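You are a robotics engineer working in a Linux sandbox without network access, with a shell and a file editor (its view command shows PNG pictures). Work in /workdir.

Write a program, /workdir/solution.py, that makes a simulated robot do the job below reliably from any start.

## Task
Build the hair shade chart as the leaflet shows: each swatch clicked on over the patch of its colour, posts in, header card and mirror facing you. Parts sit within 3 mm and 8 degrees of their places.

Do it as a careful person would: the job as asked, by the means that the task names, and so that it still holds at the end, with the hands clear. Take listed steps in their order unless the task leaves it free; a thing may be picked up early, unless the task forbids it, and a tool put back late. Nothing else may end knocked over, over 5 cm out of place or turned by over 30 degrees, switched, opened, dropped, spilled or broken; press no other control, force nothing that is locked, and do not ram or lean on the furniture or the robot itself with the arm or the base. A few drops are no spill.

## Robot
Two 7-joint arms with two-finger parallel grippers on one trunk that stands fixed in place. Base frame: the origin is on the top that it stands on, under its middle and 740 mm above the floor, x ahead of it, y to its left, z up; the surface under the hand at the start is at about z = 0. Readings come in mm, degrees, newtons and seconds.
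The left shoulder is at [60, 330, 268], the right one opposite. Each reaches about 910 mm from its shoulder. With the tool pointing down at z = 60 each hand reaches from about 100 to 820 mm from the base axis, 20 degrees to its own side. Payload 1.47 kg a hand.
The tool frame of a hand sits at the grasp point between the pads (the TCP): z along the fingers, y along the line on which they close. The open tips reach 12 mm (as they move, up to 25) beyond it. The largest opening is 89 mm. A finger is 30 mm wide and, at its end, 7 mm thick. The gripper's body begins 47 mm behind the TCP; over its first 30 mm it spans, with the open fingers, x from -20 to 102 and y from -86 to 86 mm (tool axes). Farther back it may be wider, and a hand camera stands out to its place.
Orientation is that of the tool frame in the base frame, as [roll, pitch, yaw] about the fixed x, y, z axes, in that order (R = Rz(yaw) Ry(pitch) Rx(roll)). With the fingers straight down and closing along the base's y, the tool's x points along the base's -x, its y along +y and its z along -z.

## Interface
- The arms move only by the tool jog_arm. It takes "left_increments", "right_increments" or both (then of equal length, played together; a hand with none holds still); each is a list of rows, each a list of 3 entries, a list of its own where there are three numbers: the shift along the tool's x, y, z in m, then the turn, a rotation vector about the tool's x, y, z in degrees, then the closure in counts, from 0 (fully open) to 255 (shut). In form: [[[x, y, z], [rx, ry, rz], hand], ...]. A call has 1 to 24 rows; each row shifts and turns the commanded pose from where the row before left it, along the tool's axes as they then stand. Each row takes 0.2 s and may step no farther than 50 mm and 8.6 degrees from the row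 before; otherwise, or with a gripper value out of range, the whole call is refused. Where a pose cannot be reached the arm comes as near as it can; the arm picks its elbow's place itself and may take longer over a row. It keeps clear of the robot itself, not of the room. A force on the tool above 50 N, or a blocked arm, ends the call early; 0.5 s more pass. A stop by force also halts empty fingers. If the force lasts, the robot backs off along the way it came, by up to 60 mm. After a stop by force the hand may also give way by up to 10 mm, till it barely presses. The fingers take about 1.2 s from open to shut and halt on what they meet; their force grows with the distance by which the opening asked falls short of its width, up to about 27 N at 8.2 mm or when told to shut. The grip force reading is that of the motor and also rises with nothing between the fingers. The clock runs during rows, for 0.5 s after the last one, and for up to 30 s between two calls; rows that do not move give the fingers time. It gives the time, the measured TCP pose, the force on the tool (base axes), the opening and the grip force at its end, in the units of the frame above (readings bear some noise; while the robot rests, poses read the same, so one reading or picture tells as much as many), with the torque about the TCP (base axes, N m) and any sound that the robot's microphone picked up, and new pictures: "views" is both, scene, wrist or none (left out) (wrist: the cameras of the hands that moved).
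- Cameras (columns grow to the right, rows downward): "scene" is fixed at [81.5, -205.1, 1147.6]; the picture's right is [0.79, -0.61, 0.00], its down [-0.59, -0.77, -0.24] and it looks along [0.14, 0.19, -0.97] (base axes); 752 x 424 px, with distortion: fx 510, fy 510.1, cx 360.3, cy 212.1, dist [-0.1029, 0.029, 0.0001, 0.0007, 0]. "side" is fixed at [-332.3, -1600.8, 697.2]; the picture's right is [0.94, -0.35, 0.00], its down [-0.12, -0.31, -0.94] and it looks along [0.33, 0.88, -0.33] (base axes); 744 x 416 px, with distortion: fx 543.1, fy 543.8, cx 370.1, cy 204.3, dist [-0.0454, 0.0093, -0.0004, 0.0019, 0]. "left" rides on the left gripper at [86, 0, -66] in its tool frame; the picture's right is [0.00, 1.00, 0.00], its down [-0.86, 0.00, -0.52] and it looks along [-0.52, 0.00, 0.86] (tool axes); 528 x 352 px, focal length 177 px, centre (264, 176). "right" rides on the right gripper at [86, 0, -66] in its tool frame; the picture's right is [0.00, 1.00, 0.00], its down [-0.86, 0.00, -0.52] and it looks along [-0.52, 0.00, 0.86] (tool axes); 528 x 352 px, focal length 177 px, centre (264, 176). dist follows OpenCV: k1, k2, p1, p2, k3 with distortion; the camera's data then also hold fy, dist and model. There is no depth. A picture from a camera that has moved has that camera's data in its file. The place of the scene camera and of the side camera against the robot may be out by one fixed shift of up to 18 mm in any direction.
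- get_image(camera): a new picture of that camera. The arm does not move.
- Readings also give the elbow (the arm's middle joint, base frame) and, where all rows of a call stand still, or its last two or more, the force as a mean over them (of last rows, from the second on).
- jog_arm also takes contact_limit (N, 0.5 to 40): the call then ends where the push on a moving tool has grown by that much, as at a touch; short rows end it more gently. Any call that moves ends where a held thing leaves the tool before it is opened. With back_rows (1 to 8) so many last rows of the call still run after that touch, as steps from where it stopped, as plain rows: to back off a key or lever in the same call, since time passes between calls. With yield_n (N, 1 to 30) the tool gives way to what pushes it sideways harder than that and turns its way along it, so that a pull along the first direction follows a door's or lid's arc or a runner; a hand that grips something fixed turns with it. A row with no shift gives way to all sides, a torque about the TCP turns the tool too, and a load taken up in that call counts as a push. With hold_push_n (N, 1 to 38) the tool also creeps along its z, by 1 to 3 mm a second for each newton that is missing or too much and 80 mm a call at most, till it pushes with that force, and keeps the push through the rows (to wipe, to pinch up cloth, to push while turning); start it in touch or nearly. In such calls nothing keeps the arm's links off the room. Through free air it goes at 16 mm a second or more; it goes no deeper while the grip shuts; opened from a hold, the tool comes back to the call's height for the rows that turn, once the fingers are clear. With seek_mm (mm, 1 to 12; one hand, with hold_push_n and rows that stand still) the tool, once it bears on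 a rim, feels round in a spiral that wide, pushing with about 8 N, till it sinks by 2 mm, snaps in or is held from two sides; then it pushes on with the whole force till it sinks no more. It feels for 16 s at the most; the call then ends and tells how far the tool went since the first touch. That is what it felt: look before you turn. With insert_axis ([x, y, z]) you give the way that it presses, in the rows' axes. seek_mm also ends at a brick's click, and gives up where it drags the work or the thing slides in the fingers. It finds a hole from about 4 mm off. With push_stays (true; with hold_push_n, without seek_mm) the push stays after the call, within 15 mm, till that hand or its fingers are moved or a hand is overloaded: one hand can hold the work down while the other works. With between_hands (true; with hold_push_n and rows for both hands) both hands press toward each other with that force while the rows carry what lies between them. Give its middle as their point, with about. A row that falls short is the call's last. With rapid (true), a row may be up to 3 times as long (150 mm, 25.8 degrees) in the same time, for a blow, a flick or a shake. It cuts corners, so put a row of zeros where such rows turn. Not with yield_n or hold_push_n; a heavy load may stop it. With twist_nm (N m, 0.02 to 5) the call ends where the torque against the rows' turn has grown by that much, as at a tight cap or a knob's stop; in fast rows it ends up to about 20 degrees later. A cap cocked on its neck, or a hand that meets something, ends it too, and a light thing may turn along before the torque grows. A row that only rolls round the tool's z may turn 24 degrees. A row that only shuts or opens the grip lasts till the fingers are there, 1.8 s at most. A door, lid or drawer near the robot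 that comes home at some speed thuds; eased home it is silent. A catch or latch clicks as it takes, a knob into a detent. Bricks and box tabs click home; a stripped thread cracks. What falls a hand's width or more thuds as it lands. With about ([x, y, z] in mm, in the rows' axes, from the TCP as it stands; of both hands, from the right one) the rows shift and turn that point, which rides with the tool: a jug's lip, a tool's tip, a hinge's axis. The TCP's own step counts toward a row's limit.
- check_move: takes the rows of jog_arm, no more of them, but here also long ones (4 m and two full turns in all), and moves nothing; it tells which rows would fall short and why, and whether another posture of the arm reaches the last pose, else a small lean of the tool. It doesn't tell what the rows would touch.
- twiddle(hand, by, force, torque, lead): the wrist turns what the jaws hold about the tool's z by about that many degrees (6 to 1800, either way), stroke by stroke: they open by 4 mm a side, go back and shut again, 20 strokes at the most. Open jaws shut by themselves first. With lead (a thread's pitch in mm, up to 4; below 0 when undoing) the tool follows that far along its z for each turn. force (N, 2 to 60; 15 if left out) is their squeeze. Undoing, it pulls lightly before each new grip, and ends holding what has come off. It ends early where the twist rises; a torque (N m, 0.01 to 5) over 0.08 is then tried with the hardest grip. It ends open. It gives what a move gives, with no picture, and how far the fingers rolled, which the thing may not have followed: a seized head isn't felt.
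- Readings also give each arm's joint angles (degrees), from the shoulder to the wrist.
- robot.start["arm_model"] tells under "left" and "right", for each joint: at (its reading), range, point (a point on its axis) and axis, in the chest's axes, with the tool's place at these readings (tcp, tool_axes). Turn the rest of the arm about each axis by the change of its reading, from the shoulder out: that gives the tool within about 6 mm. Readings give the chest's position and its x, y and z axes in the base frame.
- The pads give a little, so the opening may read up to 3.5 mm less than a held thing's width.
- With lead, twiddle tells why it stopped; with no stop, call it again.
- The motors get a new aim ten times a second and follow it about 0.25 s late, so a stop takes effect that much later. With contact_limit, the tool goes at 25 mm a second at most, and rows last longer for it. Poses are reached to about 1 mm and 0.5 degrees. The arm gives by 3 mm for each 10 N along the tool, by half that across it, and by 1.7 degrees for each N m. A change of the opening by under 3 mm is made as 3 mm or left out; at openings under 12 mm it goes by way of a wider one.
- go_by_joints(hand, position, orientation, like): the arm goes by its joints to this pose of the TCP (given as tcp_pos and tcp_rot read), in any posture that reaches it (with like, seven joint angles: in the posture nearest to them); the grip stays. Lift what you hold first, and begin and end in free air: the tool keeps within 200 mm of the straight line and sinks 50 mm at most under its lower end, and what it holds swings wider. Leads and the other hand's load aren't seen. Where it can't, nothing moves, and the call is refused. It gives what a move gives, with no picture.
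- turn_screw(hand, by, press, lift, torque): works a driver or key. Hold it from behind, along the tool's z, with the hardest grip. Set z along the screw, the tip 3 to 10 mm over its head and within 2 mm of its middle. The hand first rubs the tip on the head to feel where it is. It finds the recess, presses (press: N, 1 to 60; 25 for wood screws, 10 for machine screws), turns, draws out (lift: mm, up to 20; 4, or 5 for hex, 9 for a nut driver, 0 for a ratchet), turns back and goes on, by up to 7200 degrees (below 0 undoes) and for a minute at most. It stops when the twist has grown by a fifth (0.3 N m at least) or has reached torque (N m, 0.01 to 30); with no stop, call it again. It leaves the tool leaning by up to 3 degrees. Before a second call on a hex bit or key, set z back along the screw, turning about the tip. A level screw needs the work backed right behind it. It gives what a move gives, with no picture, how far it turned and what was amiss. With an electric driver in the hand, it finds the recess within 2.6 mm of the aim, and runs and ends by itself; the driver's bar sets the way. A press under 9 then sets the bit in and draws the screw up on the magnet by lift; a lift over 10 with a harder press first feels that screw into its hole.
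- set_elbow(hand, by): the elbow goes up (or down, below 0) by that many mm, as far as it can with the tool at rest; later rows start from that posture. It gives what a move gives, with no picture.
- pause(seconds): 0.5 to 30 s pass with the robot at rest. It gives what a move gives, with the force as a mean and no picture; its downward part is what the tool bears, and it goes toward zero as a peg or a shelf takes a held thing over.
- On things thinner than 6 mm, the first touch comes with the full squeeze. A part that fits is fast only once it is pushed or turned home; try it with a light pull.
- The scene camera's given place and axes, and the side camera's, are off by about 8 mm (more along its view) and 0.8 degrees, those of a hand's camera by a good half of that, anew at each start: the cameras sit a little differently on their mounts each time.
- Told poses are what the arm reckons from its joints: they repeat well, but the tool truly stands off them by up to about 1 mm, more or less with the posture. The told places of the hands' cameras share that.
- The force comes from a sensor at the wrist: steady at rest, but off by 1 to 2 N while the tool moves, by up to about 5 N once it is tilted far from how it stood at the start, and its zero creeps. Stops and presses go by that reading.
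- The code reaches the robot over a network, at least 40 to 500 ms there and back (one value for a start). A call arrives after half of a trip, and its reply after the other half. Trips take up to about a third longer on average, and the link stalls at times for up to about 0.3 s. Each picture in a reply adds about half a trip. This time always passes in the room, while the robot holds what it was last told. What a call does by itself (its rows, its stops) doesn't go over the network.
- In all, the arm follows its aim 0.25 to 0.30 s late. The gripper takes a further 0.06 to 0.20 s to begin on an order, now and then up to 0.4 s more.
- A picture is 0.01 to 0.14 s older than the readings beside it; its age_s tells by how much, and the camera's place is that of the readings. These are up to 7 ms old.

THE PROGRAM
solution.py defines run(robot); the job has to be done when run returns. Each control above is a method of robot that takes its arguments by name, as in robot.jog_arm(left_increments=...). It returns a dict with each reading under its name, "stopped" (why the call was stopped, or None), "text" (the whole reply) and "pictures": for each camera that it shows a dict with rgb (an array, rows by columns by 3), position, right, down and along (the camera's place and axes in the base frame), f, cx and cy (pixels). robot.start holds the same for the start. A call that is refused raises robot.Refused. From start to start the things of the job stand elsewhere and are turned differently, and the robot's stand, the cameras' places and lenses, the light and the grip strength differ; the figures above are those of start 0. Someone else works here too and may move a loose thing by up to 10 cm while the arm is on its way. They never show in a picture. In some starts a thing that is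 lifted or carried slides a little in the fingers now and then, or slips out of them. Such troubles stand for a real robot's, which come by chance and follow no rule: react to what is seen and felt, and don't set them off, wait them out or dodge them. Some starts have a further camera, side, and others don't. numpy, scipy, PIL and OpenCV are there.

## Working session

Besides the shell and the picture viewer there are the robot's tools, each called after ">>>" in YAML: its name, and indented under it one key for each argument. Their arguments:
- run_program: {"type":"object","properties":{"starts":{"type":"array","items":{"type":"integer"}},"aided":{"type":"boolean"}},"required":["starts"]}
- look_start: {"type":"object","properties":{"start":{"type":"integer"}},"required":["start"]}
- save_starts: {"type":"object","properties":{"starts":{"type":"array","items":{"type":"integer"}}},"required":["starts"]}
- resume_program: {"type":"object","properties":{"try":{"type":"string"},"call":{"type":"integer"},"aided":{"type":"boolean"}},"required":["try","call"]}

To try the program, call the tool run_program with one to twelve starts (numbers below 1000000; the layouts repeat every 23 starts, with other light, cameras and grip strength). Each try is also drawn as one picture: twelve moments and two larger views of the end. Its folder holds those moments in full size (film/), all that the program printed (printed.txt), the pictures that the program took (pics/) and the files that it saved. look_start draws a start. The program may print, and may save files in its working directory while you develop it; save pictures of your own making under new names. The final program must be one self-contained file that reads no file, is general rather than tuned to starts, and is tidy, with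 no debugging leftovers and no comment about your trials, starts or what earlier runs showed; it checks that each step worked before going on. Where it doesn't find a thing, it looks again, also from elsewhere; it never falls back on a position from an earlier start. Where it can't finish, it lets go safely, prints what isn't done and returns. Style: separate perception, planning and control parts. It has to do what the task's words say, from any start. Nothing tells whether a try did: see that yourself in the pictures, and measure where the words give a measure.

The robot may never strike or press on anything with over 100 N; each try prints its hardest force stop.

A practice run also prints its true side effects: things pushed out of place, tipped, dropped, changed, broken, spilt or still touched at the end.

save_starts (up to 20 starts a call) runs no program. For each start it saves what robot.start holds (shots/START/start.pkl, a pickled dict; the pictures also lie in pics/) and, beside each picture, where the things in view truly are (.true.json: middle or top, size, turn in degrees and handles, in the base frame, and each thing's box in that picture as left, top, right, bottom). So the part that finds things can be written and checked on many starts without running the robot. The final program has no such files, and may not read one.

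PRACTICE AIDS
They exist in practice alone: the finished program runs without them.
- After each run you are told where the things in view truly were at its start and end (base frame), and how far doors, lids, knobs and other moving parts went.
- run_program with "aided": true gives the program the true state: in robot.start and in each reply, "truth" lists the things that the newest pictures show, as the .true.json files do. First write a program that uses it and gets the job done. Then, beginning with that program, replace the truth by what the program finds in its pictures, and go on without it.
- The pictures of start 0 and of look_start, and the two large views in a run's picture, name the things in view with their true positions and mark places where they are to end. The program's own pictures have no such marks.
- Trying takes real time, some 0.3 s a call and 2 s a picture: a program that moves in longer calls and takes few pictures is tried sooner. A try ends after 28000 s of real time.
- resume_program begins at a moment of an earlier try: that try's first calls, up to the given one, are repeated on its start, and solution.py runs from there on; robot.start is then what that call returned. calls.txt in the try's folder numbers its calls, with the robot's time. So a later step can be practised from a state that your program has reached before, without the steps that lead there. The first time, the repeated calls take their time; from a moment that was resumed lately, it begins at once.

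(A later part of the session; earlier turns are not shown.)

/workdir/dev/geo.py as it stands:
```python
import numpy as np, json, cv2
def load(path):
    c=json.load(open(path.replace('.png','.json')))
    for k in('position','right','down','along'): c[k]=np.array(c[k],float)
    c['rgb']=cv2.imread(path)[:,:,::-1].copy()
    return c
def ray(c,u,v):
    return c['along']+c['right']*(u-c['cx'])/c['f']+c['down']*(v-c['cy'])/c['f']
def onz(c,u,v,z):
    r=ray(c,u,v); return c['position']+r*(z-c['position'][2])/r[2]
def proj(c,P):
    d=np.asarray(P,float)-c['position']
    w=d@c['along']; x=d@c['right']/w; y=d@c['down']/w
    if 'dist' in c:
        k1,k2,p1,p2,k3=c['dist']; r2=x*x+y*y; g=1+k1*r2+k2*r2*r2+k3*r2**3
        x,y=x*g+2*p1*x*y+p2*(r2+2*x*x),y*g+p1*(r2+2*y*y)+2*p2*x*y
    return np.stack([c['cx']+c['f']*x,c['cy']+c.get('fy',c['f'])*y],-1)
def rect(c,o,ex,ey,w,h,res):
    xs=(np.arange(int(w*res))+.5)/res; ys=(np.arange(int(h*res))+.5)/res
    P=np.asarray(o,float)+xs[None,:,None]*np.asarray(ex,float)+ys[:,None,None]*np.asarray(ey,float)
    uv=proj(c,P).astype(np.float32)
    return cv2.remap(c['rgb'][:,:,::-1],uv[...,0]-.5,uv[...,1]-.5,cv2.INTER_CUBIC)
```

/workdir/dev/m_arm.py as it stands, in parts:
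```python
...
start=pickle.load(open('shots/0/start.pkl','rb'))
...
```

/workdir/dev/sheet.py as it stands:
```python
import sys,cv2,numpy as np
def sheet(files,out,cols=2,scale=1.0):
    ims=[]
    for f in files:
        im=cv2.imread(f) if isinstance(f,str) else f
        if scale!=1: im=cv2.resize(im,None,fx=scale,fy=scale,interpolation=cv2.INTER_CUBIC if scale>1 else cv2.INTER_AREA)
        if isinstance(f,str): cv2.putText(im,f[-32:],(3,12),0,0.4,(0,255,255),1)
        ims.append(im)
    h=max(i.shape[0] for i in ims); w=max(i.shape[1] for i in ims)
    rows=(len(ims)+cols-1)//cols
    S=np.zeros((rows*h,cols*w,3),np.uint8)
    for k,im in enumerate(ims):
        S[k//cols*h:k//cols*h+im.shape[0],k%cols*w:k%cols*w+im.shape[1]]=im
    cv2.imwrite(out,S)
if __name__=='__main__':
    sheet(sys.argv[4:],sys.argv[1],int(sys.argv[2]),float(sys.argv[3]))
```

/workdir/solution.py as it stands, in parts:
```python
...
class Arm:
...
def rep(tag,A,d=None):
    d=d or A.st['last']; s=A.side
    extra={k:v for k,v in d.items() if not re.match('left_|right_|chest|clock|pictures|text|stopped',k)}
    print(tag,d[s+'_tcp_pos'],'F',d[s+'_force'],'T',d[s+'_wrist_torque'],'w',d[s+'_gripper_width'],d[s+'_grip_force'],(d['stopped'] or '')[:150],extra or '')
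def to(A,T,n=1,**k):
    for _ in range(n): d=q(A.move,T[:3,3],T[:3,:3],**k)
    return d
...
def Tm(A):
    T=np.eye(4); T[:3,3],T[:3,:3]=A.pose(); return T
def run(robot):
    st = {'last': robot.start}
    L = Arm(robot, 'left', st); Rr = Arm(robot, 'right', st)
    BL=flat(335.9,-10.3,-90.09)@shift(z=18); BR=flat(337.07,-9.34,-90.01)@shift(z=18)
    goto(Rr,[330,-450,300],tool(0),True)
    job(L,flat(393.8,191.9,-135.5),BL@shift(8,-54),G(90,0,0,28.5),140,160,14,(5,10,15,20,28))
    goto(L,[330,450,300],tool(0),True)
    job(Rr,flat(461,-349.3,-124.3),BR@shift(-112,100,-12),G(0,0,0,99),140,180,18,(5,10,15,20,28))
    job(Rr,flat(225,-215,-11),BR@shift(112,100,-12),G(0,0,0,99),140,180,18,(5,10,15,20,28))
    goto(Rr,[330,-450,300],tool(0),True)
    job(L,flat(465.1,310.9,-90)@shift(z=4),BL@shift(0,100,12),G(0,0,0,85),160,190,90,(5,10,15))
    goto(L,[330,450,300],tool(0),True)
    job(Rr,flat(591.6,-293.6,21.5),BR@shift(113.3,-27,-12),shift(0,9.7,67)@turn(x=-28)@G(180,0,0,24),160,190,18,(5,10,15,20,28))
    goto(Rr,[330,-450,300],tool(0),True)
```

View /workdir/v/a.png

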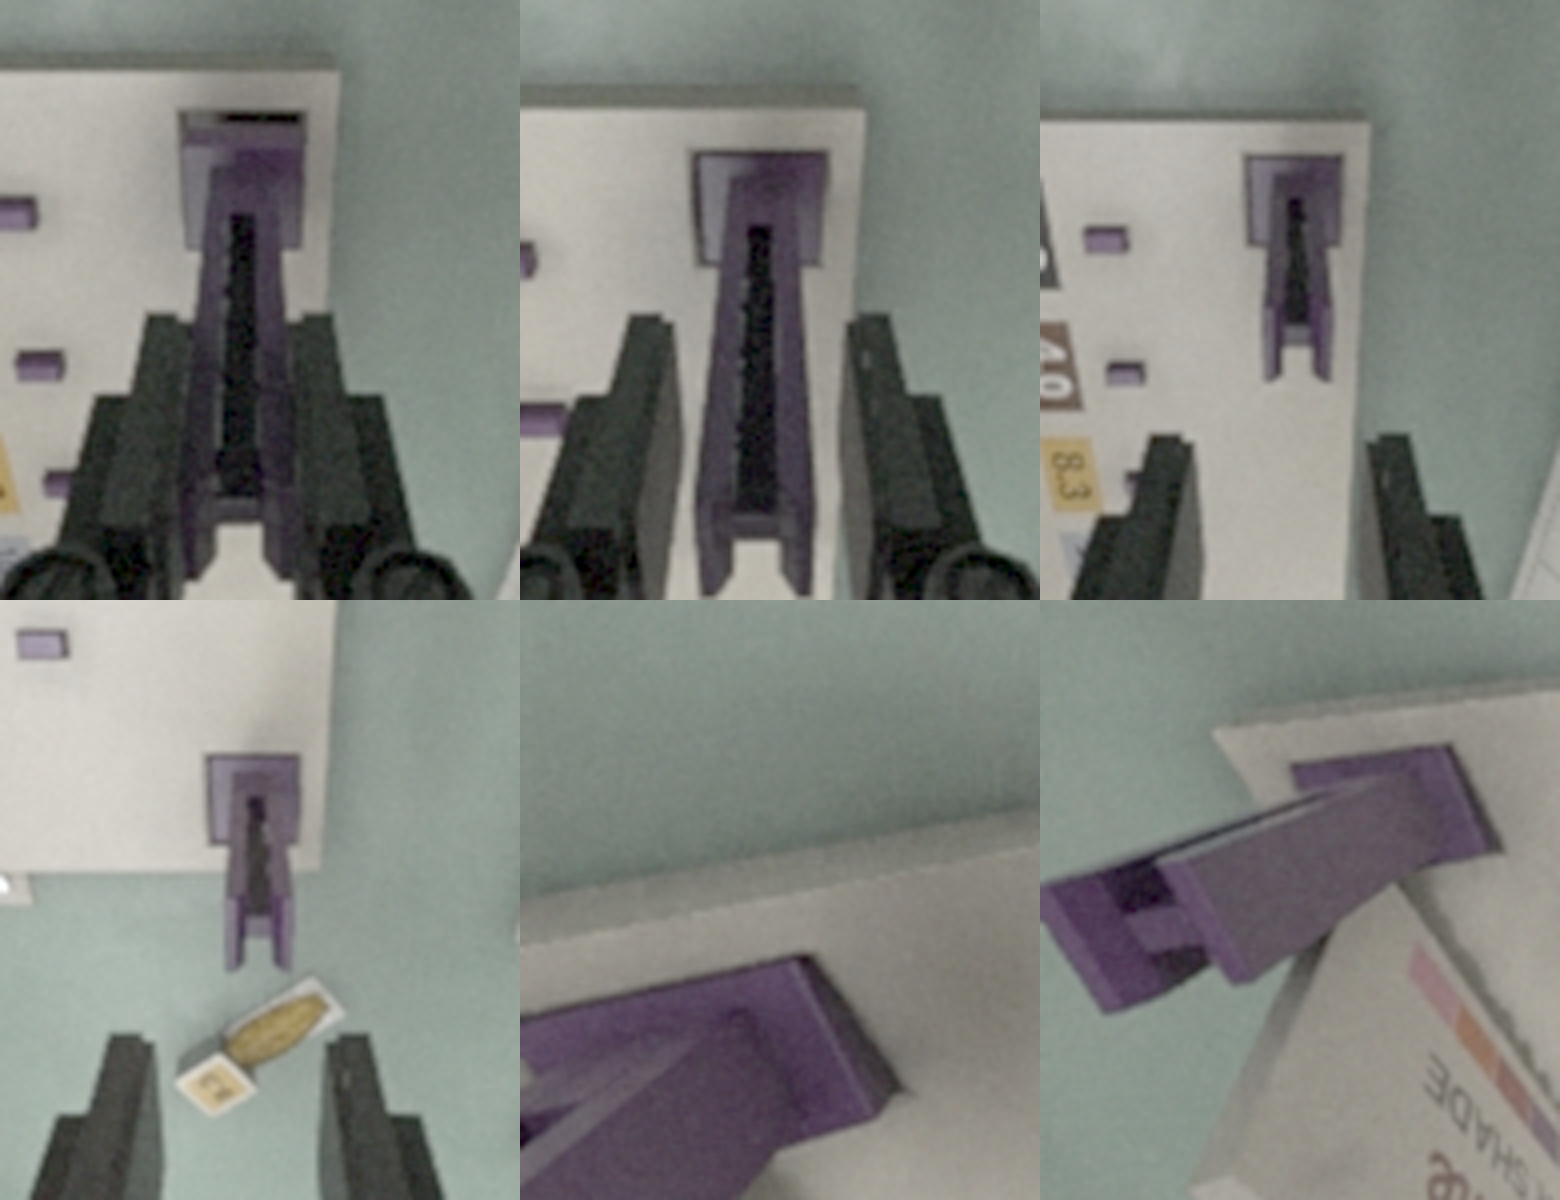

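```bash
cd /workdir && sed -n 84,112p runs/008_start0/calls.txt | cut -c1-200; python - <<'E'
import json
d=json.load(open('shots/0/pics/000_scene.true.json'))
print(json.dumps(d)[:1800])
E
```

```text
84 169.4 s jog_arm
85 171.4 s jog_arm
86 172.6 s jog_arm
87 175.1 s go_by_joints
88 179.0 s go_by_joints
89 180.4 s jog_arm
90 181.6 s jog_arm
91 182.7 s jog_arm
92 184.9 s jog_arm
93 186.1 s jog_arm
94 187.7 s jog_arm
95 189.2 s jog_arm
96 192.2 s go_by_joints
97 193.6 s jog_arm
98 194.5 s jog_arm
99 195.4 s jog_arm
100 195.6 s get_image
101 197.5 s jog_arm
102 199.8 s jog_arm
103 202.2 s jog_arm
104 204.5 s jog_arm
105 206.9 s jog_arm
106 209.2 s jog_arm
107 211.4 s jog_arm
108 212.8 s jog_arm
109 215.7 s go_by_joints
{"time_s": 0.0, "things": [{"name": "grooved post", "centre": [225.0, -215.0, 52.0], "size": [30.0, 30.0, 104.0], "yaw": -11.0, "tilt": 0, "foot_top_z": [0.0, 104.0], "box": [399, 289, 418, 307]}, {"name": "grooved post", "centre": [461.0, -350.0, 52.0], "size": [30.0, 30.0, 104.0], "yaw": -124.0, "tilt": 0, "foot_top_z": [0.0, 104.0], "box": [519, 271, 546, 289]}, {"name": "header card", "centre": [465.0, 310.0, 47.0], "size": [216.0, 5.0, 85.0], "yaw": -90.0, "tilt": 0, "foot_top_z": [4.0, 89.0], "box": [322, 17, 380, 99]}, {"name": "small mirror", "centre": [589.0, -289.0, 47.0], "size": [58.0, 41.0, 94.0], "yaw": 21.0, "tilt": 0, "foot_top_z": [0.0, 94.0], "box": [543, 207, 566, 235]}, {"name": "black hair swatch", "centre": [472.0, -456.0, 9.0], "size": [26.0, 75.0, 18.0], "yaw": -130.0, "tilt": 0, "foot_top_z": [0.0, 18.0], "box": [543, 309, 562, 322]}, {"name": "brown hair swatch", "centre": [329.0, 352.0, 9.0], "size": [26.0, 75.0, 18.0], "yaw": -166.0, "tilt": 0, "foot_top_z": [0.0, 18.0], "box": [281, 74, 311, 99]}, {"name": "gold hair swatch", "centre":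 [441.0, -236.0, 9.0], "size": [26.0, 75.0, 18.0], "yaw": 128.0, "tilt": 0, "foot_top_z": [0.0, 18.0], "box": [478, 230, 496, 264]}, {"name": "silver hair swatch", "centre": [88.0, 68.0, 9.0], "size": [26.0, 75.0, 18.0], "yaw": -16.0, "tilt": 0, "foot_top_z": [0.0, 18.0], "box": [271, 217, 293, 251]}, {"name": "purple hair swatch", "centre": [266.0, -268.0, 9.0], "size": [26.0, 75.0, 18.0], "yaw": 89.0, "tilt": 0, "foot_top_z": [0.0, 18.0], "box": [419, 291, 453, 320]}, {"name": "red hair swatch", "centre": [70.0, 209.0, 9.0], "size": [26.0, 75.0, 18.0], "yaw": 39.0, "tilt": 0, "foot_top_z": [0.0, 18.0], "box": [223, 182, 258, 201]}, {"name": "orange hair swatch", "centre": [377.0, 209.0, 9.0], "size": [26.0, 7
```

```bash
cd /workdir && cat > /tmp/tail.py <<'E'
def tr(d):
    return [(t['name'][:6],t['centre'],t['yaw'],t['tilt']) for t in d.get('truth',[]) if t['name'][:6] in('groove','header')]
def run(robot):
    st = {'last': robot.start}
    L = Arm(robot, 'left', st); L.grip=255
    T0=Tm(L); print(T0)
    for z in [160,150,144,141,139,137,135,133,131,128,125,120]:
        T=T0.copy(); T[2,3]=z
        d=to(L,T,step=3,views='scene'); rep(str(z),L); print('   ',tr(d))
        if d['left_force'][2]>12: break
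E
python - <<'E'
s=open('/workdir/runs/008_start0/solution.py').read()
open('/workdir/dev/exbase.py','w').write(s[:s.index('def run(robot)')])
E
cat dev/exbase.py /tmp/tail.py > solution.py
```

```text
(no output)
```

>>> resume_program:
  try: "008_start0"
  call: 100
  aided: true

```text
start 0: the program ran to its end; ended at 220 s after 13 calls; force stops 0; side effects: sc mirror is still touched; picture: runs/009_start0/film.png
truly, at the start (base frame, mm): grooved post middle [225.0, -215.0, 52.0], turned -11.0 degrees; grooved post middle [461.0, -350.0, 52.0], turned -124.0 degrees; header card middle [465.0, 310.0, 47.0], turned -90.0 degrees; small mirror middle [589.0, -289.0, 47.0], turned 21.0 degrees; black hair swatch middle [472.0, -456.0, 9.0], turned -130.0 degrees; brown hair swatch middle [329.0, 352.0, 9.0], turned -166.0 degrees; gold hair swatch middle [441.0, -236.0, 9.0], turned 128.0 degrees; silver hair swatch middle [88.0, 68.0, 9.0], turned -16.0 degrees; purple hair swatch middle [266.0, -268.0, 9.0], turned 89.0 degrees; red hair swatch middle [70.0, 209.0, 9.0], turned 39.0 degrees; orange hair swatch middle [377.0, 209.0, 9.0], turned -136.0 degrees; pink hair swatch middle [300.0, -369.0, 9.0], turned 99.0 degrees; leaflet middle [652.0, 20.0, 133.0], turned -93.0 degrees; sealed tint gloves carton middle [680.0, -550.0, 45.0], turned -82.0 degrees
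truly, at the end (base frame, mm): grooved post middle [438.0, -132.0, 62.0], turned -90.0 degrees; grooved post middle [439.0, 106.0, 59.0], turned -90.0 degrees; header card middle [438.0, -13.0, 75.0], turned -90.0 degrees; small mirror middle [316.0, -123.0, 72.0], turned -90.0 degrees; black hair swatch middle [472.0, -456.0, 9.0], turned -130.0 degrees; brown hair swatch middle [329.0, 352.0, 9.0], turned -166.0 degrees; gold hair swatch middle [441.0, -236.0, 9.0], turned 128.0 degrees; silver hair swatch middle [88.0, 68.0, 9.0], turned -16.0 degrees; purple hair swatch middle [266.0, -268.0, 9.0], turned 89.0 degrees; red hair swatch middle [70.0, 209.0, 9.0], turned 39.0 degrees; orange hair swatch middle [259.0, -18.0, 27.0], turned -90.0 degrees; pink hair swatch middle [300.0, -369.0, 9.0], turned 99.0 degrees; leaflet middle [670.0, 21.0, 133.0], turned -89.0 degrees
69.0, 9.0], 'size': [26.0, 75.0, 18.0], 'yaw': 99.0, 'tilt': 0, 'foot_top_z': [0.0, 18.0]}, {'name': 'leaflet', 'centre': [670.0, 21.0, 133.0], 'size': [420.0, 193.0, 265.0], 'yaw': -89.0, 'tilt': 0, 'foot_top_z': [0.0, 265.0]}]}
    [('groove', [438.0, -132.0, 62.0], -90.0, 13), ('groove', [439.0, 106.0, 59.0], -90.0, 5), ('header', [438.0, -13.0, 75.0], -90.0, 8)]
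120 [330.8, 450.8, 120.3] F [-0.2, 0.1, 0.1] T [-0.01, 0.0, 0.01] w 0.0 22.2  {"left joints allow a turn about the tool's z of": [360.0, -70.0], 'truth': [{'name': 'grooved post', 'centre': [438.0, -132.0, 62.0], 'size': [30.0, 30.0, 104.0], 'yaw': -90.0, 'tilt': 13, 'foot_top_z': [7.0, 116.0]}, {'name': 'grooved post', 'centre': [439.0, 106.0, 59.0], 'size': [30.0, 30.0, 104.0], 'yaw': -90.0, 'tilt': 5, 'foot_top_z': [6.0, 112.0]}, {'name': 'header card', 'centre': [438.0, -13.0, 75.0], 'size': [216.0, 5.0, 85.0], 'yaw': -90.0, 'tilt': 8, 'foot_top_z': [18.0, 133.0]}, {'name': 'small mirror', 'centre': [316.0, -123.0, 72.0], 'size': [58.0, 41.0, 94.0], 'yaw': -90.0, 'tilt': 0, 'foot_top_z': [25.0, 119.0]}, {'name': 'black hair swatch', 'centre': [472.0, -456.0, 9.0], 'size': [26.0, 75.0, 18.0], 'yaw': -130.0, 'tilt': 0, 'foot_top_z': [0.0, 18.0]}, {'name': 'brown hair swatch', 'centre': [329.0, 352.0, 9.0], 'size': [26.0, 75.0, 18.0], 'yaw': -166.0, 'tilt': 0, 'foot_top_z': [0.0, 18.0]}, {'name': 'gold hair swatch', 'centre': [441.0, -236.0, 9.0], 'size': [26.0, 75.0, 18.0], 'yaw': 128.0, 'tilt': 0, 'foot_top_z': [0.0, 18.0]}, {'name': 'silver hair swatch', 'centre': [88.0, 68.0, 9.0], 'size': [26.0, 75.0, 18.0], 'yaw': -16.0, 'tilt': 0, 'foot_top_z': [0.0, 18.0]}, {'name': 'purple hair swatch', 'centre': [266.0, -268.0, 9.0], 'size': [26.0, 75.0, 18.0], 'yaw': 89.0, 'tilt': 0, 'foot_top_z': [0.0, 18.0]}, {'name': 'red hair swatch', 'centre': [70.0, 209.0, 9.0], 'size': [26.0, 75.0, 18.0], 'yaw': 39.0, 'tilt': 0, 'foot_top_z': [0.0, 18.0]}, {'name': 'orange hair swatch', 'centre': [259.0, -18.0, 27.0], 'size': [26.0, 75.0, 18.0], 'yaw': -90.0, 'tilt': 0, 'foot_top_z': [18.0, 36.0]}, {'name': 'pink hair swatch', 'centre': [300.0, -369.0, 9.0], 'size': [26.0, 75.0, 18.0],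 'yaw': 99.0, 'tilt': 0, 'foot_top_z': [0.0, 18.0]}, {'name': 'leaflet', 'centre': [670.0, 21.0, 133.0], 'size': [420.0, 193.0, 265.0], 'yaw': -89.0, 'tilt': 0, 'foot_top_z': [0.0, 265.0]}]}
    [('groove', [438.0, -132.0, 62.0], -90.0, 13), ('groove', [439.0, 106.0, 59.0], -90.0, 5), ('header', [438.0, -13.0, 75.0], -90.0, 8)]
```

```bash
cd /workdir && grep -n "get_image\|go_by" runs/008_start0/calls.txt | tr '\n' ';'; sed -i "s/extra={k:v for k,v in d.items() if not re.match('left_/extra={k:v for k,v in d.items() if not re.match('truth|left joints|right joints|left_/" dev/exbase.py; cat dev/exbase.py /tmp/tail.py > solution.py
```

```text
1:1 6.9 s go_by_joints;2:2 13.7 s go_by_joints;10:10 30.5 s go_by_joints;14:14 34.1 s get_image;23:23 57.6 s go_by_joints;24:24 62.7 s go_by_joints;32:32 75.9 s go_by_joints;36:36 79.9 s get_image;45:45 100.7 s go_by_joints;53:53 113.1 s go_by_joints;57:57 116.3 s get_image;66:66 138.8 s go_by_joints;67:67 141.0 s go_by_joints;75:75 152.4 s go_by_joints;79:79 155.5 s get_image;87:87 175.1 s go_by_joints;88:88 179.0 s go_by_joints;96:96 192.2 s go_by_joints;100:100 195.6 s get_image;109:109 215.7 s go_by_joints;
```

>>> resume_program:
  try: "008_start0"
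  call: 79
  aided: true

```text
start 0: the program ran to its end; ended at 175 s after 12 calls; force stops 0; side effects: sc header is still touched; picture: runs/010_start0/film.png
truly, at the start (base frame, mm): grooved post middle [225.0, -215.0, 52.0], turned -11.0 degrees; grooved post middle [461.0, -350.0, 52.0], turned -124.0 degrees; header card middle [465.0, 310.0, 47.0], turned -90.0 degrees; small mirror middle [589.0, -289.0, 47.0], turned 21.0 degrees; black hair swatch middle [472.0, -456.0, 9.0], turned -130.0 degrees; brown hair swatch middle [329.0, 352.0, 9.0], turned -166.0 degrees; gold hair swatch middle [441.0, -236.0, 9.0], turned 128.0 degrees; silver hair swatch middle [88.0, 68.0, 9.0], turned -16.0 degrees; purple hair swatch middle [266.0, -268.0, 9.0], turned 89.0 degrees; red hair swatch middle [70.0, 209.0, 9.0], turned 39.0 degrees; orange hair swatch middle [377.0, 209.0, 9.0], turned -136.0 degrees; pink hair swatch middle [300.0, -369.0, 9.0], turned 99.0 degrees; leaflet middle [652.0, 20.0, 133.0], turned -93.0 degrees; sealed tint gloves carton middle [680.0, -550.0, 45.0], turned -82.0 degrees
truly, at the end (base frame, mm): grooved post middle [437.0, -133.0, 61.0], turned -90.0 degrees; grooved post middle [439.0, 105.0, 59.0], turned -90.0 degrees; header card middle [436.0, -17.0, 84.0], turned -90.0 degrees; small mirror middle [589.0, -289.0, 47.0], turned 21.0 degrees; black hair swatch middle [472.0, -456.0, 9.0], turned -130.0 degrees; brown hair swatch middle [329.0, 352.0, 9.0], turned -166.0 degrees; gold hair swatch middle [441.0, -236.0, 9.0], turned 128.0 degrees; silver hair swatch middle [88.0, 68.0, 9.0], turned -16.0 degrees; purple hair swatch middle [266.0, -268.0, 9.0], turned 89.0 degrees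; red hair swatch middle [70.0, 209.0, 9.0], turned 39.0 degrees; orange hair swatch middle [259.0, -18.0, 27.0], turned -90.0 degrees; pink hair swatch middle [300.0, -369.0, 9.0], turned 99.0 degrees; leaflet middle [652.0, 20.0, 133.0], turned -93.0 degrees; sealed tint gloves carton middle [680.0, -550.0, 45.0], turned -82.0 degrees
'groove', [439.0, 102.0, 58.0], -90.0, 0), ('header', [437.0, -17.0, 123.0], -90.0, 14)]
150 [435.6, -9.4, 150.5] F [0.5, 0.3, 3.3] T [-0.41, -0.05, 0.08] w 5.2 25.6  
    [('groove', [437.0, -129.0, 60.0], -90.0, 8), ('groove', [438.0, 105.0, 59.0], -90.0, 3), ('header', [436.0, -17.0, 112.0], -90.0, 19)]
144 [434.0, -9.4, 141.3] F [0.1, 0.1, -0.4] T [-0.02, 0.02, 0.0] w 4.8 25.3  
    [('groove', [436.0, -129.0, 60.0], -90.0, 10), ('groove', [438.0, 106.0, 59.0], -90.0, 4), ('header', [434.0, -17.0, 104.0], -90.0, 22)]
141 [436.3, -9.5, 140.0] F [-0.1, 0.4, -0.2] T [-0.04, 0.0, 0.01] w 4.8 25.5  
    [('groove', [437.0, -130.0, 60.0], -90.0, 10), ('groove', [439.0, 105.0, 59.0], -90.0, 4), ('header', [436.0, -18.0, 103.0], -90.0, 23)]
139 [435.5, -10.5, 138.9] F [0.3, 0.1, -0.1] T [-0.01, 0.06, 0.01] w 4.8 25.5  
    [('groove', [437.0, -130.0, 60.0], -90.0, 10), ('groove', [438.0, 105.0, 59.0], -90.0, 3), ('header', [436.0, -19.0, 101.0], -90.0, 22)]
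137 [436.2, -9.4, 137.7] F [0.1, 0.1, -0.4] T [-0.01, 0.03, 0.01] w 4.8 25.5  
    [('groove', [437.0, -130.0, 60.0], -90.0, 10), ('groove', [438.0, 105.0, 59.0], -90.0, 4), ('header', [436.0, -18.0, 100.0], -90.0, 23)]
135 [435.6, -11.0, 135.8] F [-0.3, 0.0, 2.6] T [0.09, 0.06, 0.03] w 4.8 25.7  
    [('groove', [437.0, -131.0, 60.0], -90.0, 11), ('groove', [439.0, 105.0, 59.0], -90.0, 3), ('header', [436.0, -19.0, 98.0], -90.0, 22)]
133 [435.9, -10.7, 135.8] F [-0.8, -0.7, 6.7] T [0.32, 0.12, 0.07] w 5.2 25.9  
    [('groove', [437.0, -130.0, 60.0], -90.0, 11), ('groove', [439.0, 105.0, 59.0], -90.0, 3), ('header', [436.0, -19.0, 98.0], -90.0, 22)]
131 [436.2, -11.5, 134.1] F [-0.5, -2.6, 9.7] T [0.27, 0.13, 0.08] w 5.2 25.6  
    [('groove', [437.0, -131.0, 60.0], -90.0, 12), ('groove', [438.0, 105.0, 59.0], -90.0, 3), ('header', [436.0, -20.0, 97.0], -90.0, 21)]
128 [436.3, -9.5, 126.4] F [0.7, -1.8, 7.3] T [0.3, 0.01, -0.01] w 4.8 26.0  
    [('groove', [437.0, -131.0, 61.0], -90.0, 12), ('groove', [438.0, 106.0, 59.0], -90.0, 5), ('header', [436.0, -16.0, 89.0], -90.0, 17)]
125 [436.2, -9.2, 124.9] F [0.6, -1.8, 8.1] T [0.32, 0.0, 0.05] w 4.8 26.2  
    [('groove', [437.0, -131.0, 61.0], -90.0, 12), ('groove', [438.0, 106.0, 59.0], -90.0, 5), ('header', [436.0, -16.0, 88.0], -90.0, 16)]
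120 [436.4, -10.5, 120.7] F [0.4, -1.4, 8.2] T [0.31, 0.0, 0.02] w 4.8 25.4  
    [('groove', [437.0, -133.0, 61.0], -90.0, 14), ('groove', [439.0, 105.0, 59.0], -90.0, 4), ('header', [436.0, -17.0, 84.0], -90.0, 13)]
```

```bash
cd /workdir && head -12 runs/010_start0/printed.txt; sed -n 50,56p runs/008_start0/printed.txt | cut -c1-200
```

```text
[[  0.    1.    0.  435.8]
 [  1.   -0.    0.   -9.9]
 [  0.    0.   -1.  204.9]
 [  0.    0.    0.    1. ]]
160 [437.1, -11.4, 162.7] F [0.3, 0.1, 3.2] T [-0.4, 0.02, 0.04] w 4.8 24.9  
    [('groove', [438.0, -128.0, 60.0], -90.0, 8), ('groove', [439.0, 102.0, 58.0], -90.0, 0), ('header', [437.0, -17.0, 123.0], -90.0, 14)]
150 [435.6, -9.4, 150.5] F [0.5, 0.3, 3.3] T [-0.41, -0.05, 0.08] w 5.2 25.6  
    [('groove', [437.0, -129.0, 60.0], -90.0, 8), ('groove', [438.0, 105.0, 59.0], -90.0, 3), ('header', [436.0, -17.0, 112.0], -90.0, 19)]
144 [434.0, -9.4, 141.3] F [0.1, 0.1, -0.4] T [-0.02, 0.02, 0.0] w 4.8 25.3  
    [('groove', [436.0, -129.0, 60.0], -90.0, 10), ('groove', [438.0, 106.0, 59.0], -90.0, 4), ('header', [434.0, -17.0, 104.0], -90.0, 22)]
141 [436.3, -9.5, 140.0] F [-0.1, 0.4, -0.2] T [-0.04, 0.0, 0.01] w 4.8 25.5  
    [('groove', [437.0, -130.0, 60.0], -90.0, 10), ('groove', [439.0, 105.0, 59.0], -90.0, 4), ('header', [436.0, -18.0, 103.0], -90.0, 23)]
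touch [436.7, -10.5, 138.8] F [0.3, 0.1, 0.7] T [-0.02, -0.02, 0.05] w 4.8 25.4 stopped in row 3 (left hand): the force on the tool changed by as much as was asked; the commanded pose now lies on the 
push5 [435.8, -11.1, 137.1] F [-0.4, 0.8, 4.0] T [0.29, 0.1, 0.05] w 4.8 25.4  {"left joints allow a turn about the tool's z of": [340.0, -40.0]}
push10 [436.0, -12.4, 135.3] F [-0.7, -1.3, 8.7] T [0.29, 0.08, 0.08] w 5.2 25.7  {"left joints allow a turn about the tool's z of": [340.0, -40.0]}
push15 [437.0, -13.0, 126.0] F [-0.6, -1.7, 9.5] T [0.36, 0.04, 0.06] w 4.8 25.8  {"left joints allow a turn about the tool's z of": [340.0, -50.0]}
open [437.4, -13.0, 125.5] F [-0.1, 0.0, -0.1] T [0.0, 0.0, 0.01] w 22.8 0.0  {"left joints allow a turn about the tool's z of": [340.0, -40.0]}
at [583.9, -274.2, 87.2] F [-1.6, 0.8, 1.2] T [0.03, -0.19, 0.16] w 32.8 0.1  {"right joints allow a turn about the tool's z of": [220.0, -200.0]}
shut [583.7, -274.8, 87.1] F [-0.6, 0.1, 0.9] T [-0.01, -0.09, 0.04] w 8.0 27.2  {"right joints allow a turn about the tool's z of": [220.0, -200.0]}
```

```bash
cd /workdir
cat dev/m_arm.py; python - <<'E'
import pickle,numpy as np
np.set_printoptions(suppress=True,precision=2,linewidth=200)
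for s in (0,2,7):
    st=pickle.load(open(f'shots/{s}/start.pkl','rb'))
    if s==0: print(st.keys()); print(st['arm_model']['right']); print({k:(v.keys()) for k,v in st['pictures'].items()})
    print(st['chest position'],st['chest axes'],st['left_tcp_pos'],st['right_tcp_pos'],st['arm_model']['left']['point'][0],st['arm_model']['right']['point'][0])
E
```

```text
import sys,pickle; sys.path.insert(0,'dev')
from geo import *
from kin0 import *
from sheet import sheet
start=pickle.load(open('shots/0/start.pkl','rb'))
log=pickle.load(open('runs/007_start0/arm.pkl','rb'))
# link, a, b, r  (zero posture, from the foot of the right arm)
CAPS=[(0,(0,0,30),(0,0,200),47),(1,(0,0,200),(0,-15,268),49),(2,(0,0,268),(0,75,268),48),(2,(0,75,268),(0,0,420),48),
(3,(0,0,420),(52,0,561),45),(4,(52,0,561),(52,-85,561),45),(4,(52,-85,561),(-25,-10,680),42),(4,(-25,0,680),(-25,0,740),42),
(5,(-25,0,740),(-25,65,830),32),(5,(-25,65,830),(-25,65,903),38),(6,(-25,60,903),(-25,0,903),39),(6,(-25,0,903),(-101,0,908),39),(6,(-101,0,908),(-101,0,1000),39)]
def frames(K,q):
    def chain(q):
        T=np.eye(4); Ts=[T]
        for i in range(7):
            M=np.eye(4); M[:3,:3]=Rot.from_rotvec(K.a[i]*(q[i]-K.q0[i]),degrees=True).as_matrix(); M[:3,3]=K.p[i]-M[:3,:3]@K.p[i]
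            T=T@M; Ts.append(T)
        return Ts
    return [a@np.linalg.inv(b) for a,b in zip(chain(q),chain(np.zeros(7)))]
def overlay(d,c,S,shift):
    im=cv2.resize(c['rgb'][:,:,::-1],None,fx=S,fy=S,interpolation=cv2.INTER_CUBIC)
    c=dict(c); c['position']=c['position']+shift
    for side,sg in(('left',-1),('right',1)):
        K=Kin(start,side); F=frames(K,d[side+'_joint angles']); m=np.zeros(im.shape[:2],np.uint8)
        for l,a,b,r in CAPS:
            for t in np.linspace(0,1,12):
                p=(np.array(a)*(1-t)+np.array(b)*t)*[1,sg,1]+[60,-330*sg,0]; p=F[l][:3,:3]@p+F[l][:3,3]
                w=(p-c['position'])@c['along']; dirv=(p-c['position'])/np.linalg.norm(p-c['position'])
                e1=np.cross(dirv,[1,0,0]); e1/=np.linalg.norm(e1); e2=np.cross(dirv,e1); th=np.linspace(0,6.28,20)[:,None]
                cv2.fillPoly(m,[(proj(c,p+r*(np.cos(th)*e1+np.sin(th)*e2))*S).astype(np.int32)],1)
        cv2.drawContours(im,cv2.findContours(m,cv2.RETR_LIST,cv2.CHAIN_APPROX_NONE)[0],-1,(0,0,255),1)
    return im
if __name__=='__main__':
  ims=[]
  for k in(4,5,7):
    d,sc,sd=log[k]; ims+=[overlay(d,sc,1.2,np.array([9,-9,0])),overlay(d,sd,2,np.zeros(3))[20:530,360:1160]]
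  sheet(ims,'v/a.png',2,1)
dict_keys(['stopped', 'text', 'clock', 'left_tcp_pos', 'left_tcp_rot', 'left_force', 'left_wrist_torque', 'left_gripper_width', 'left_grip_force', 'left_joint angles', 'left_elbow', 'right_tcp_pos', 'right_tcp_rot', 'right_force', 'right_wrist_torque', 'right_gripper_width', 'right_grip_force', 'right_joint angles', 'right_elbow', 'chest position', 'chest axes', 'pictures', 'arm_model'])
{'at': [67.56, -42.66, -52.17, 131.32, -32.96, 80.01, -149.53], 'range': [[-175.0, 175.0], [-116.0, 118.0], [-175.0, 175.0], [-3.0, 181.0], [-175.0, 175.0], [-95.0, 178.0], [-175.0, 175.0]], 'point': [[60.0, -330.0, 0.0], [60.0, -330.0, 0.0], [-15.8, -513.5, 215.5], [31.6, -507.5, 237.3], [353.2, -366.7, 242.0], [353.2, -366.7, 242.0], [418.7, -328.1, 145.0]], 'axis': [[0.0, 0.0, 1.0], [-0.9243, 0.3817, 0.0], [-0.2587, -0.6264, 0.7354], [-0.3452, 0.7709, 0.5352], [0.8483, 0.5003, -0.1734], [-0.5081, 0.8613, -0.0006], [0.0003, -0.0005, -1.0]], 'slides': [False, False, False, False, False, False, False], 'tcp': [418.8, -328.2, -4.8], 'tool_axes': [[-1.0, -0.0011, -0.0003], [-0.0011, 1.0, -0.0005], [0.0003, -0.0005, -1.0]]}
{'scene': dict_keys(['position', 'right', 'down', 'along', 'f', 'cx', 'cy', 'fy', 'dist', 'model', 'age_s', 'rgb']), 'right': dict_keys(['position', 'right', 'down', 'along', 'f', 'cx', 'cy', 'age_s', 'rgb']), 'left': dict_keys(['position', 'right', 'down', 'along', 'f', 'cx', 'cy', 'age_s', 'rgb']), 'side': dict_keys(['position', 'right', 'down', 'along', 'f', 'cx', 'cy', 'fy', 'dist', 'model', 'age_s', 'rgb'])}
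[0.0, 0.1, 268.0] [[1.0, 0.0004, 0.0], [-0.0004, 1.0, 0.0], [0.0, 0.0, 1.0]] [459.6, 54.8, 223.3] [418.8, -328.0, 263.3] [60.0, 330.0, 0.0] [60.0, -330.0, 0.0]
[-0.1, -0.0, 268.1] [[1.0, -0.0002, 0.0], [0.0002, 1.0, 0.0], [0.0, 0.0, 1.0]] [455.6, 403.9, 249.4] [386.6, -58.5, 317.0] [60.0, 330.0, 0.0] [60.0, -330.0, 0.0]
[0.2, -0.1, 268.0] [[1.0, 0.0004, 0.0], [-0.0004, 1.0, 0.0], [0.0, 0.0, 1.0]] [461.9, -28.8, 257.5] [421.5, -483.0, 259.7] [60.0, 330.0, 0.0] [60.0, -330.0, 0.0]
```

```bash
cd /workdir && python - <<'E'
import sys; sys.path.insert(0,'dev')
from sheet import sheet
import cv2
ims=[]
for s in range(23):
    im=cv2.imread(f'shots/{s}/pics/000_scene.png'); im=cv2.resize(im,(400,int(400*im.shape[0]/im.shape[1])),interpolation=cv2.INTER_AREA)[:260]; cv2.putText(im,str(s),(3,18),0,.6,(0,255,255),2); ims.append(im)
sheet(ims,'v/a.png',4)
E
```

```text
(no output)
```

View /workdir/v/a.png

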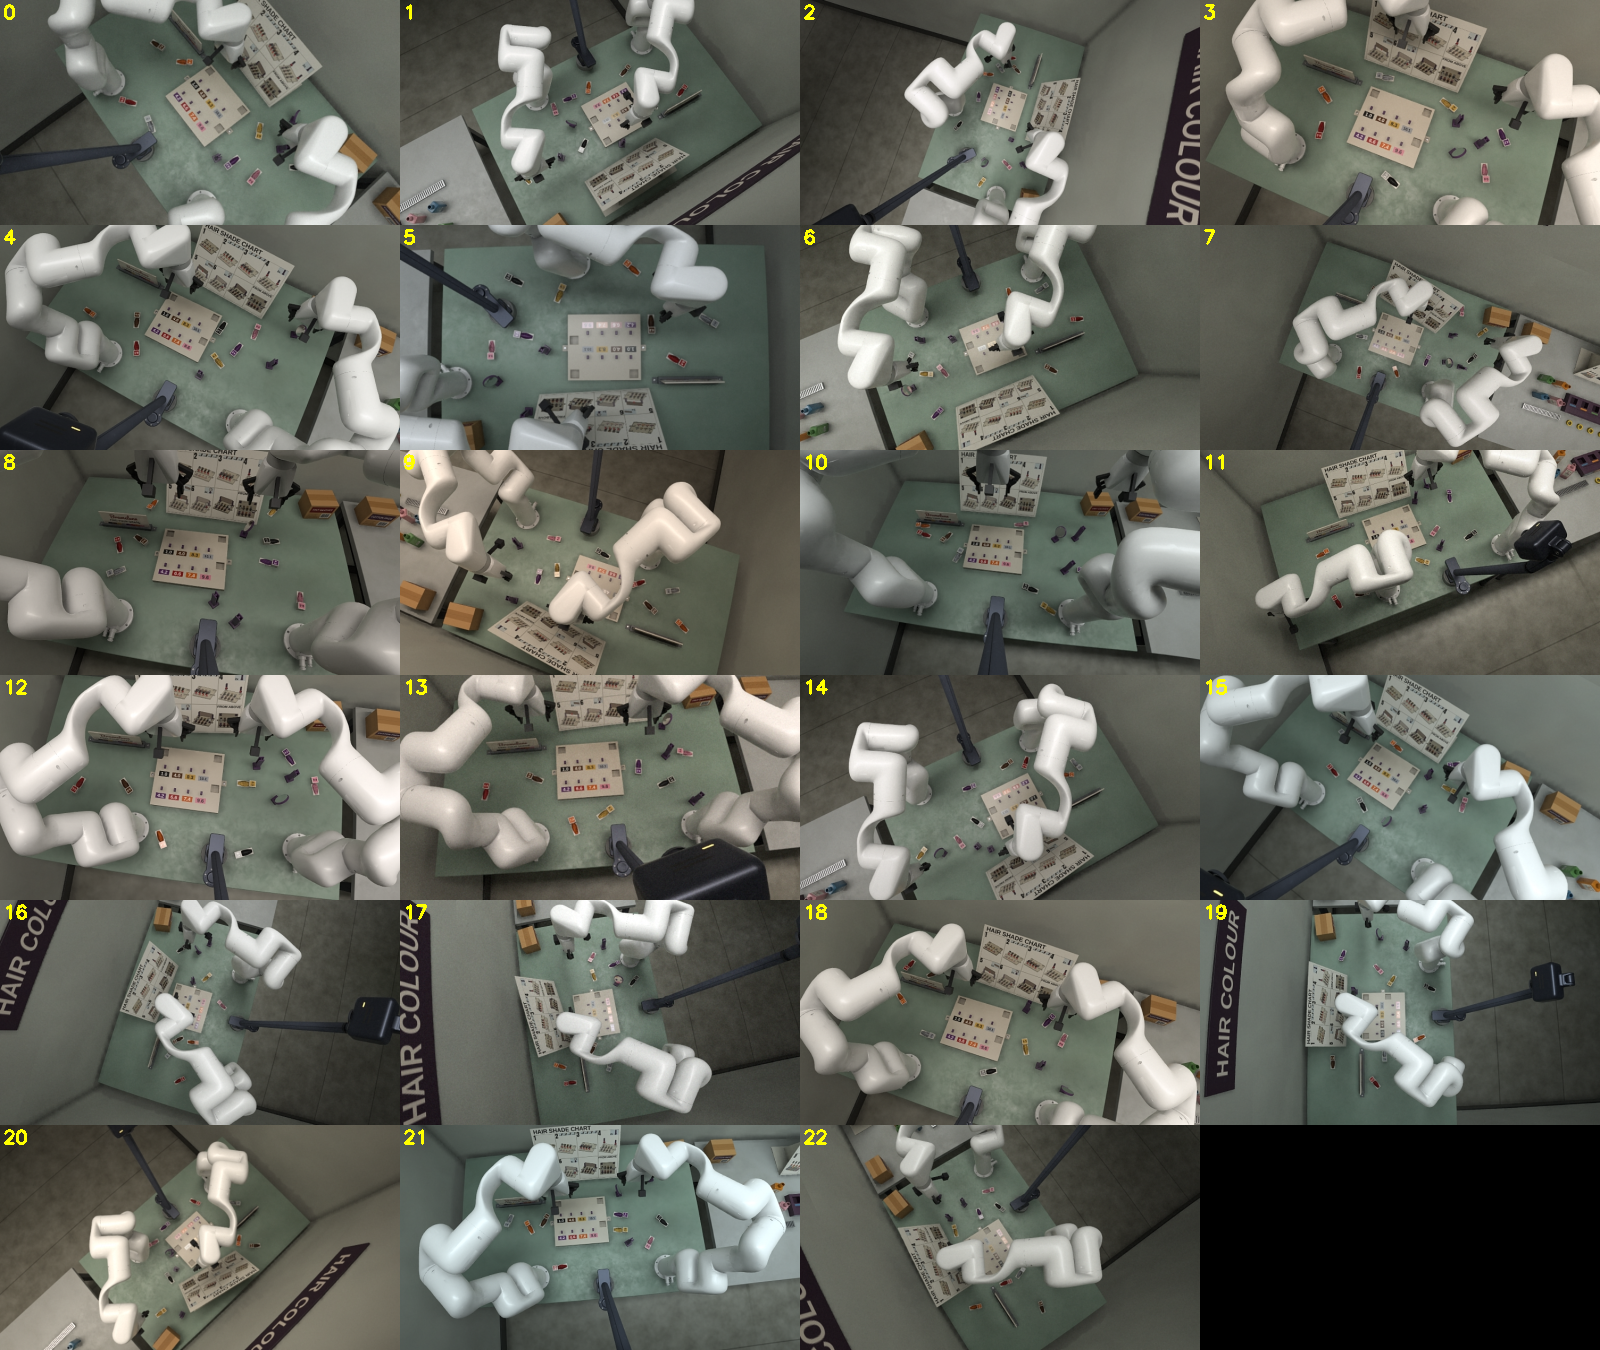

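```bash
cd /workdir && python - <<'E'
import re
s=open('dev/m_arm.py').read()
a=s.index('CAPS=['); b=s.index('def frames')
s=s[:a]+'''CAPS=[(0,(0,0,10),(0,0,200),50),(1,(0,0,200),(0,-10,268),50),(2,(0,0,268),(0,72,268),50),(2,(0,72,268),(0,60,340),50),(2,(0,60,340),(0,0,430),48),
(3,(0,0,430),(52,0,561),46),(4,(52,0,561),(52,-65,561),46),(4,(52,-65,561),(0,-60,630),44),(4,(0,-60,630),(-25,0,700),42),(4,(-25,0,700),(-25,0,750),42),
(5,(-25,0,750),(-25,-55,830),34),(5,(-25,-55,830),(-25,-50,903),40),(6,(-25,-50,903),(-25,10,903),40),(6,(-25,0,903),(-101,0,908),40),(6,(-101,0,908),(-101,0,1000),40)]
'''+s[b:]
s=s.replace("for k in(4,5,7)","for k in(2,4,5,7)")
open('dev/m_arm.py','w').write(s)
E
python dev/m_arm.py
```

```text
(no output)
```

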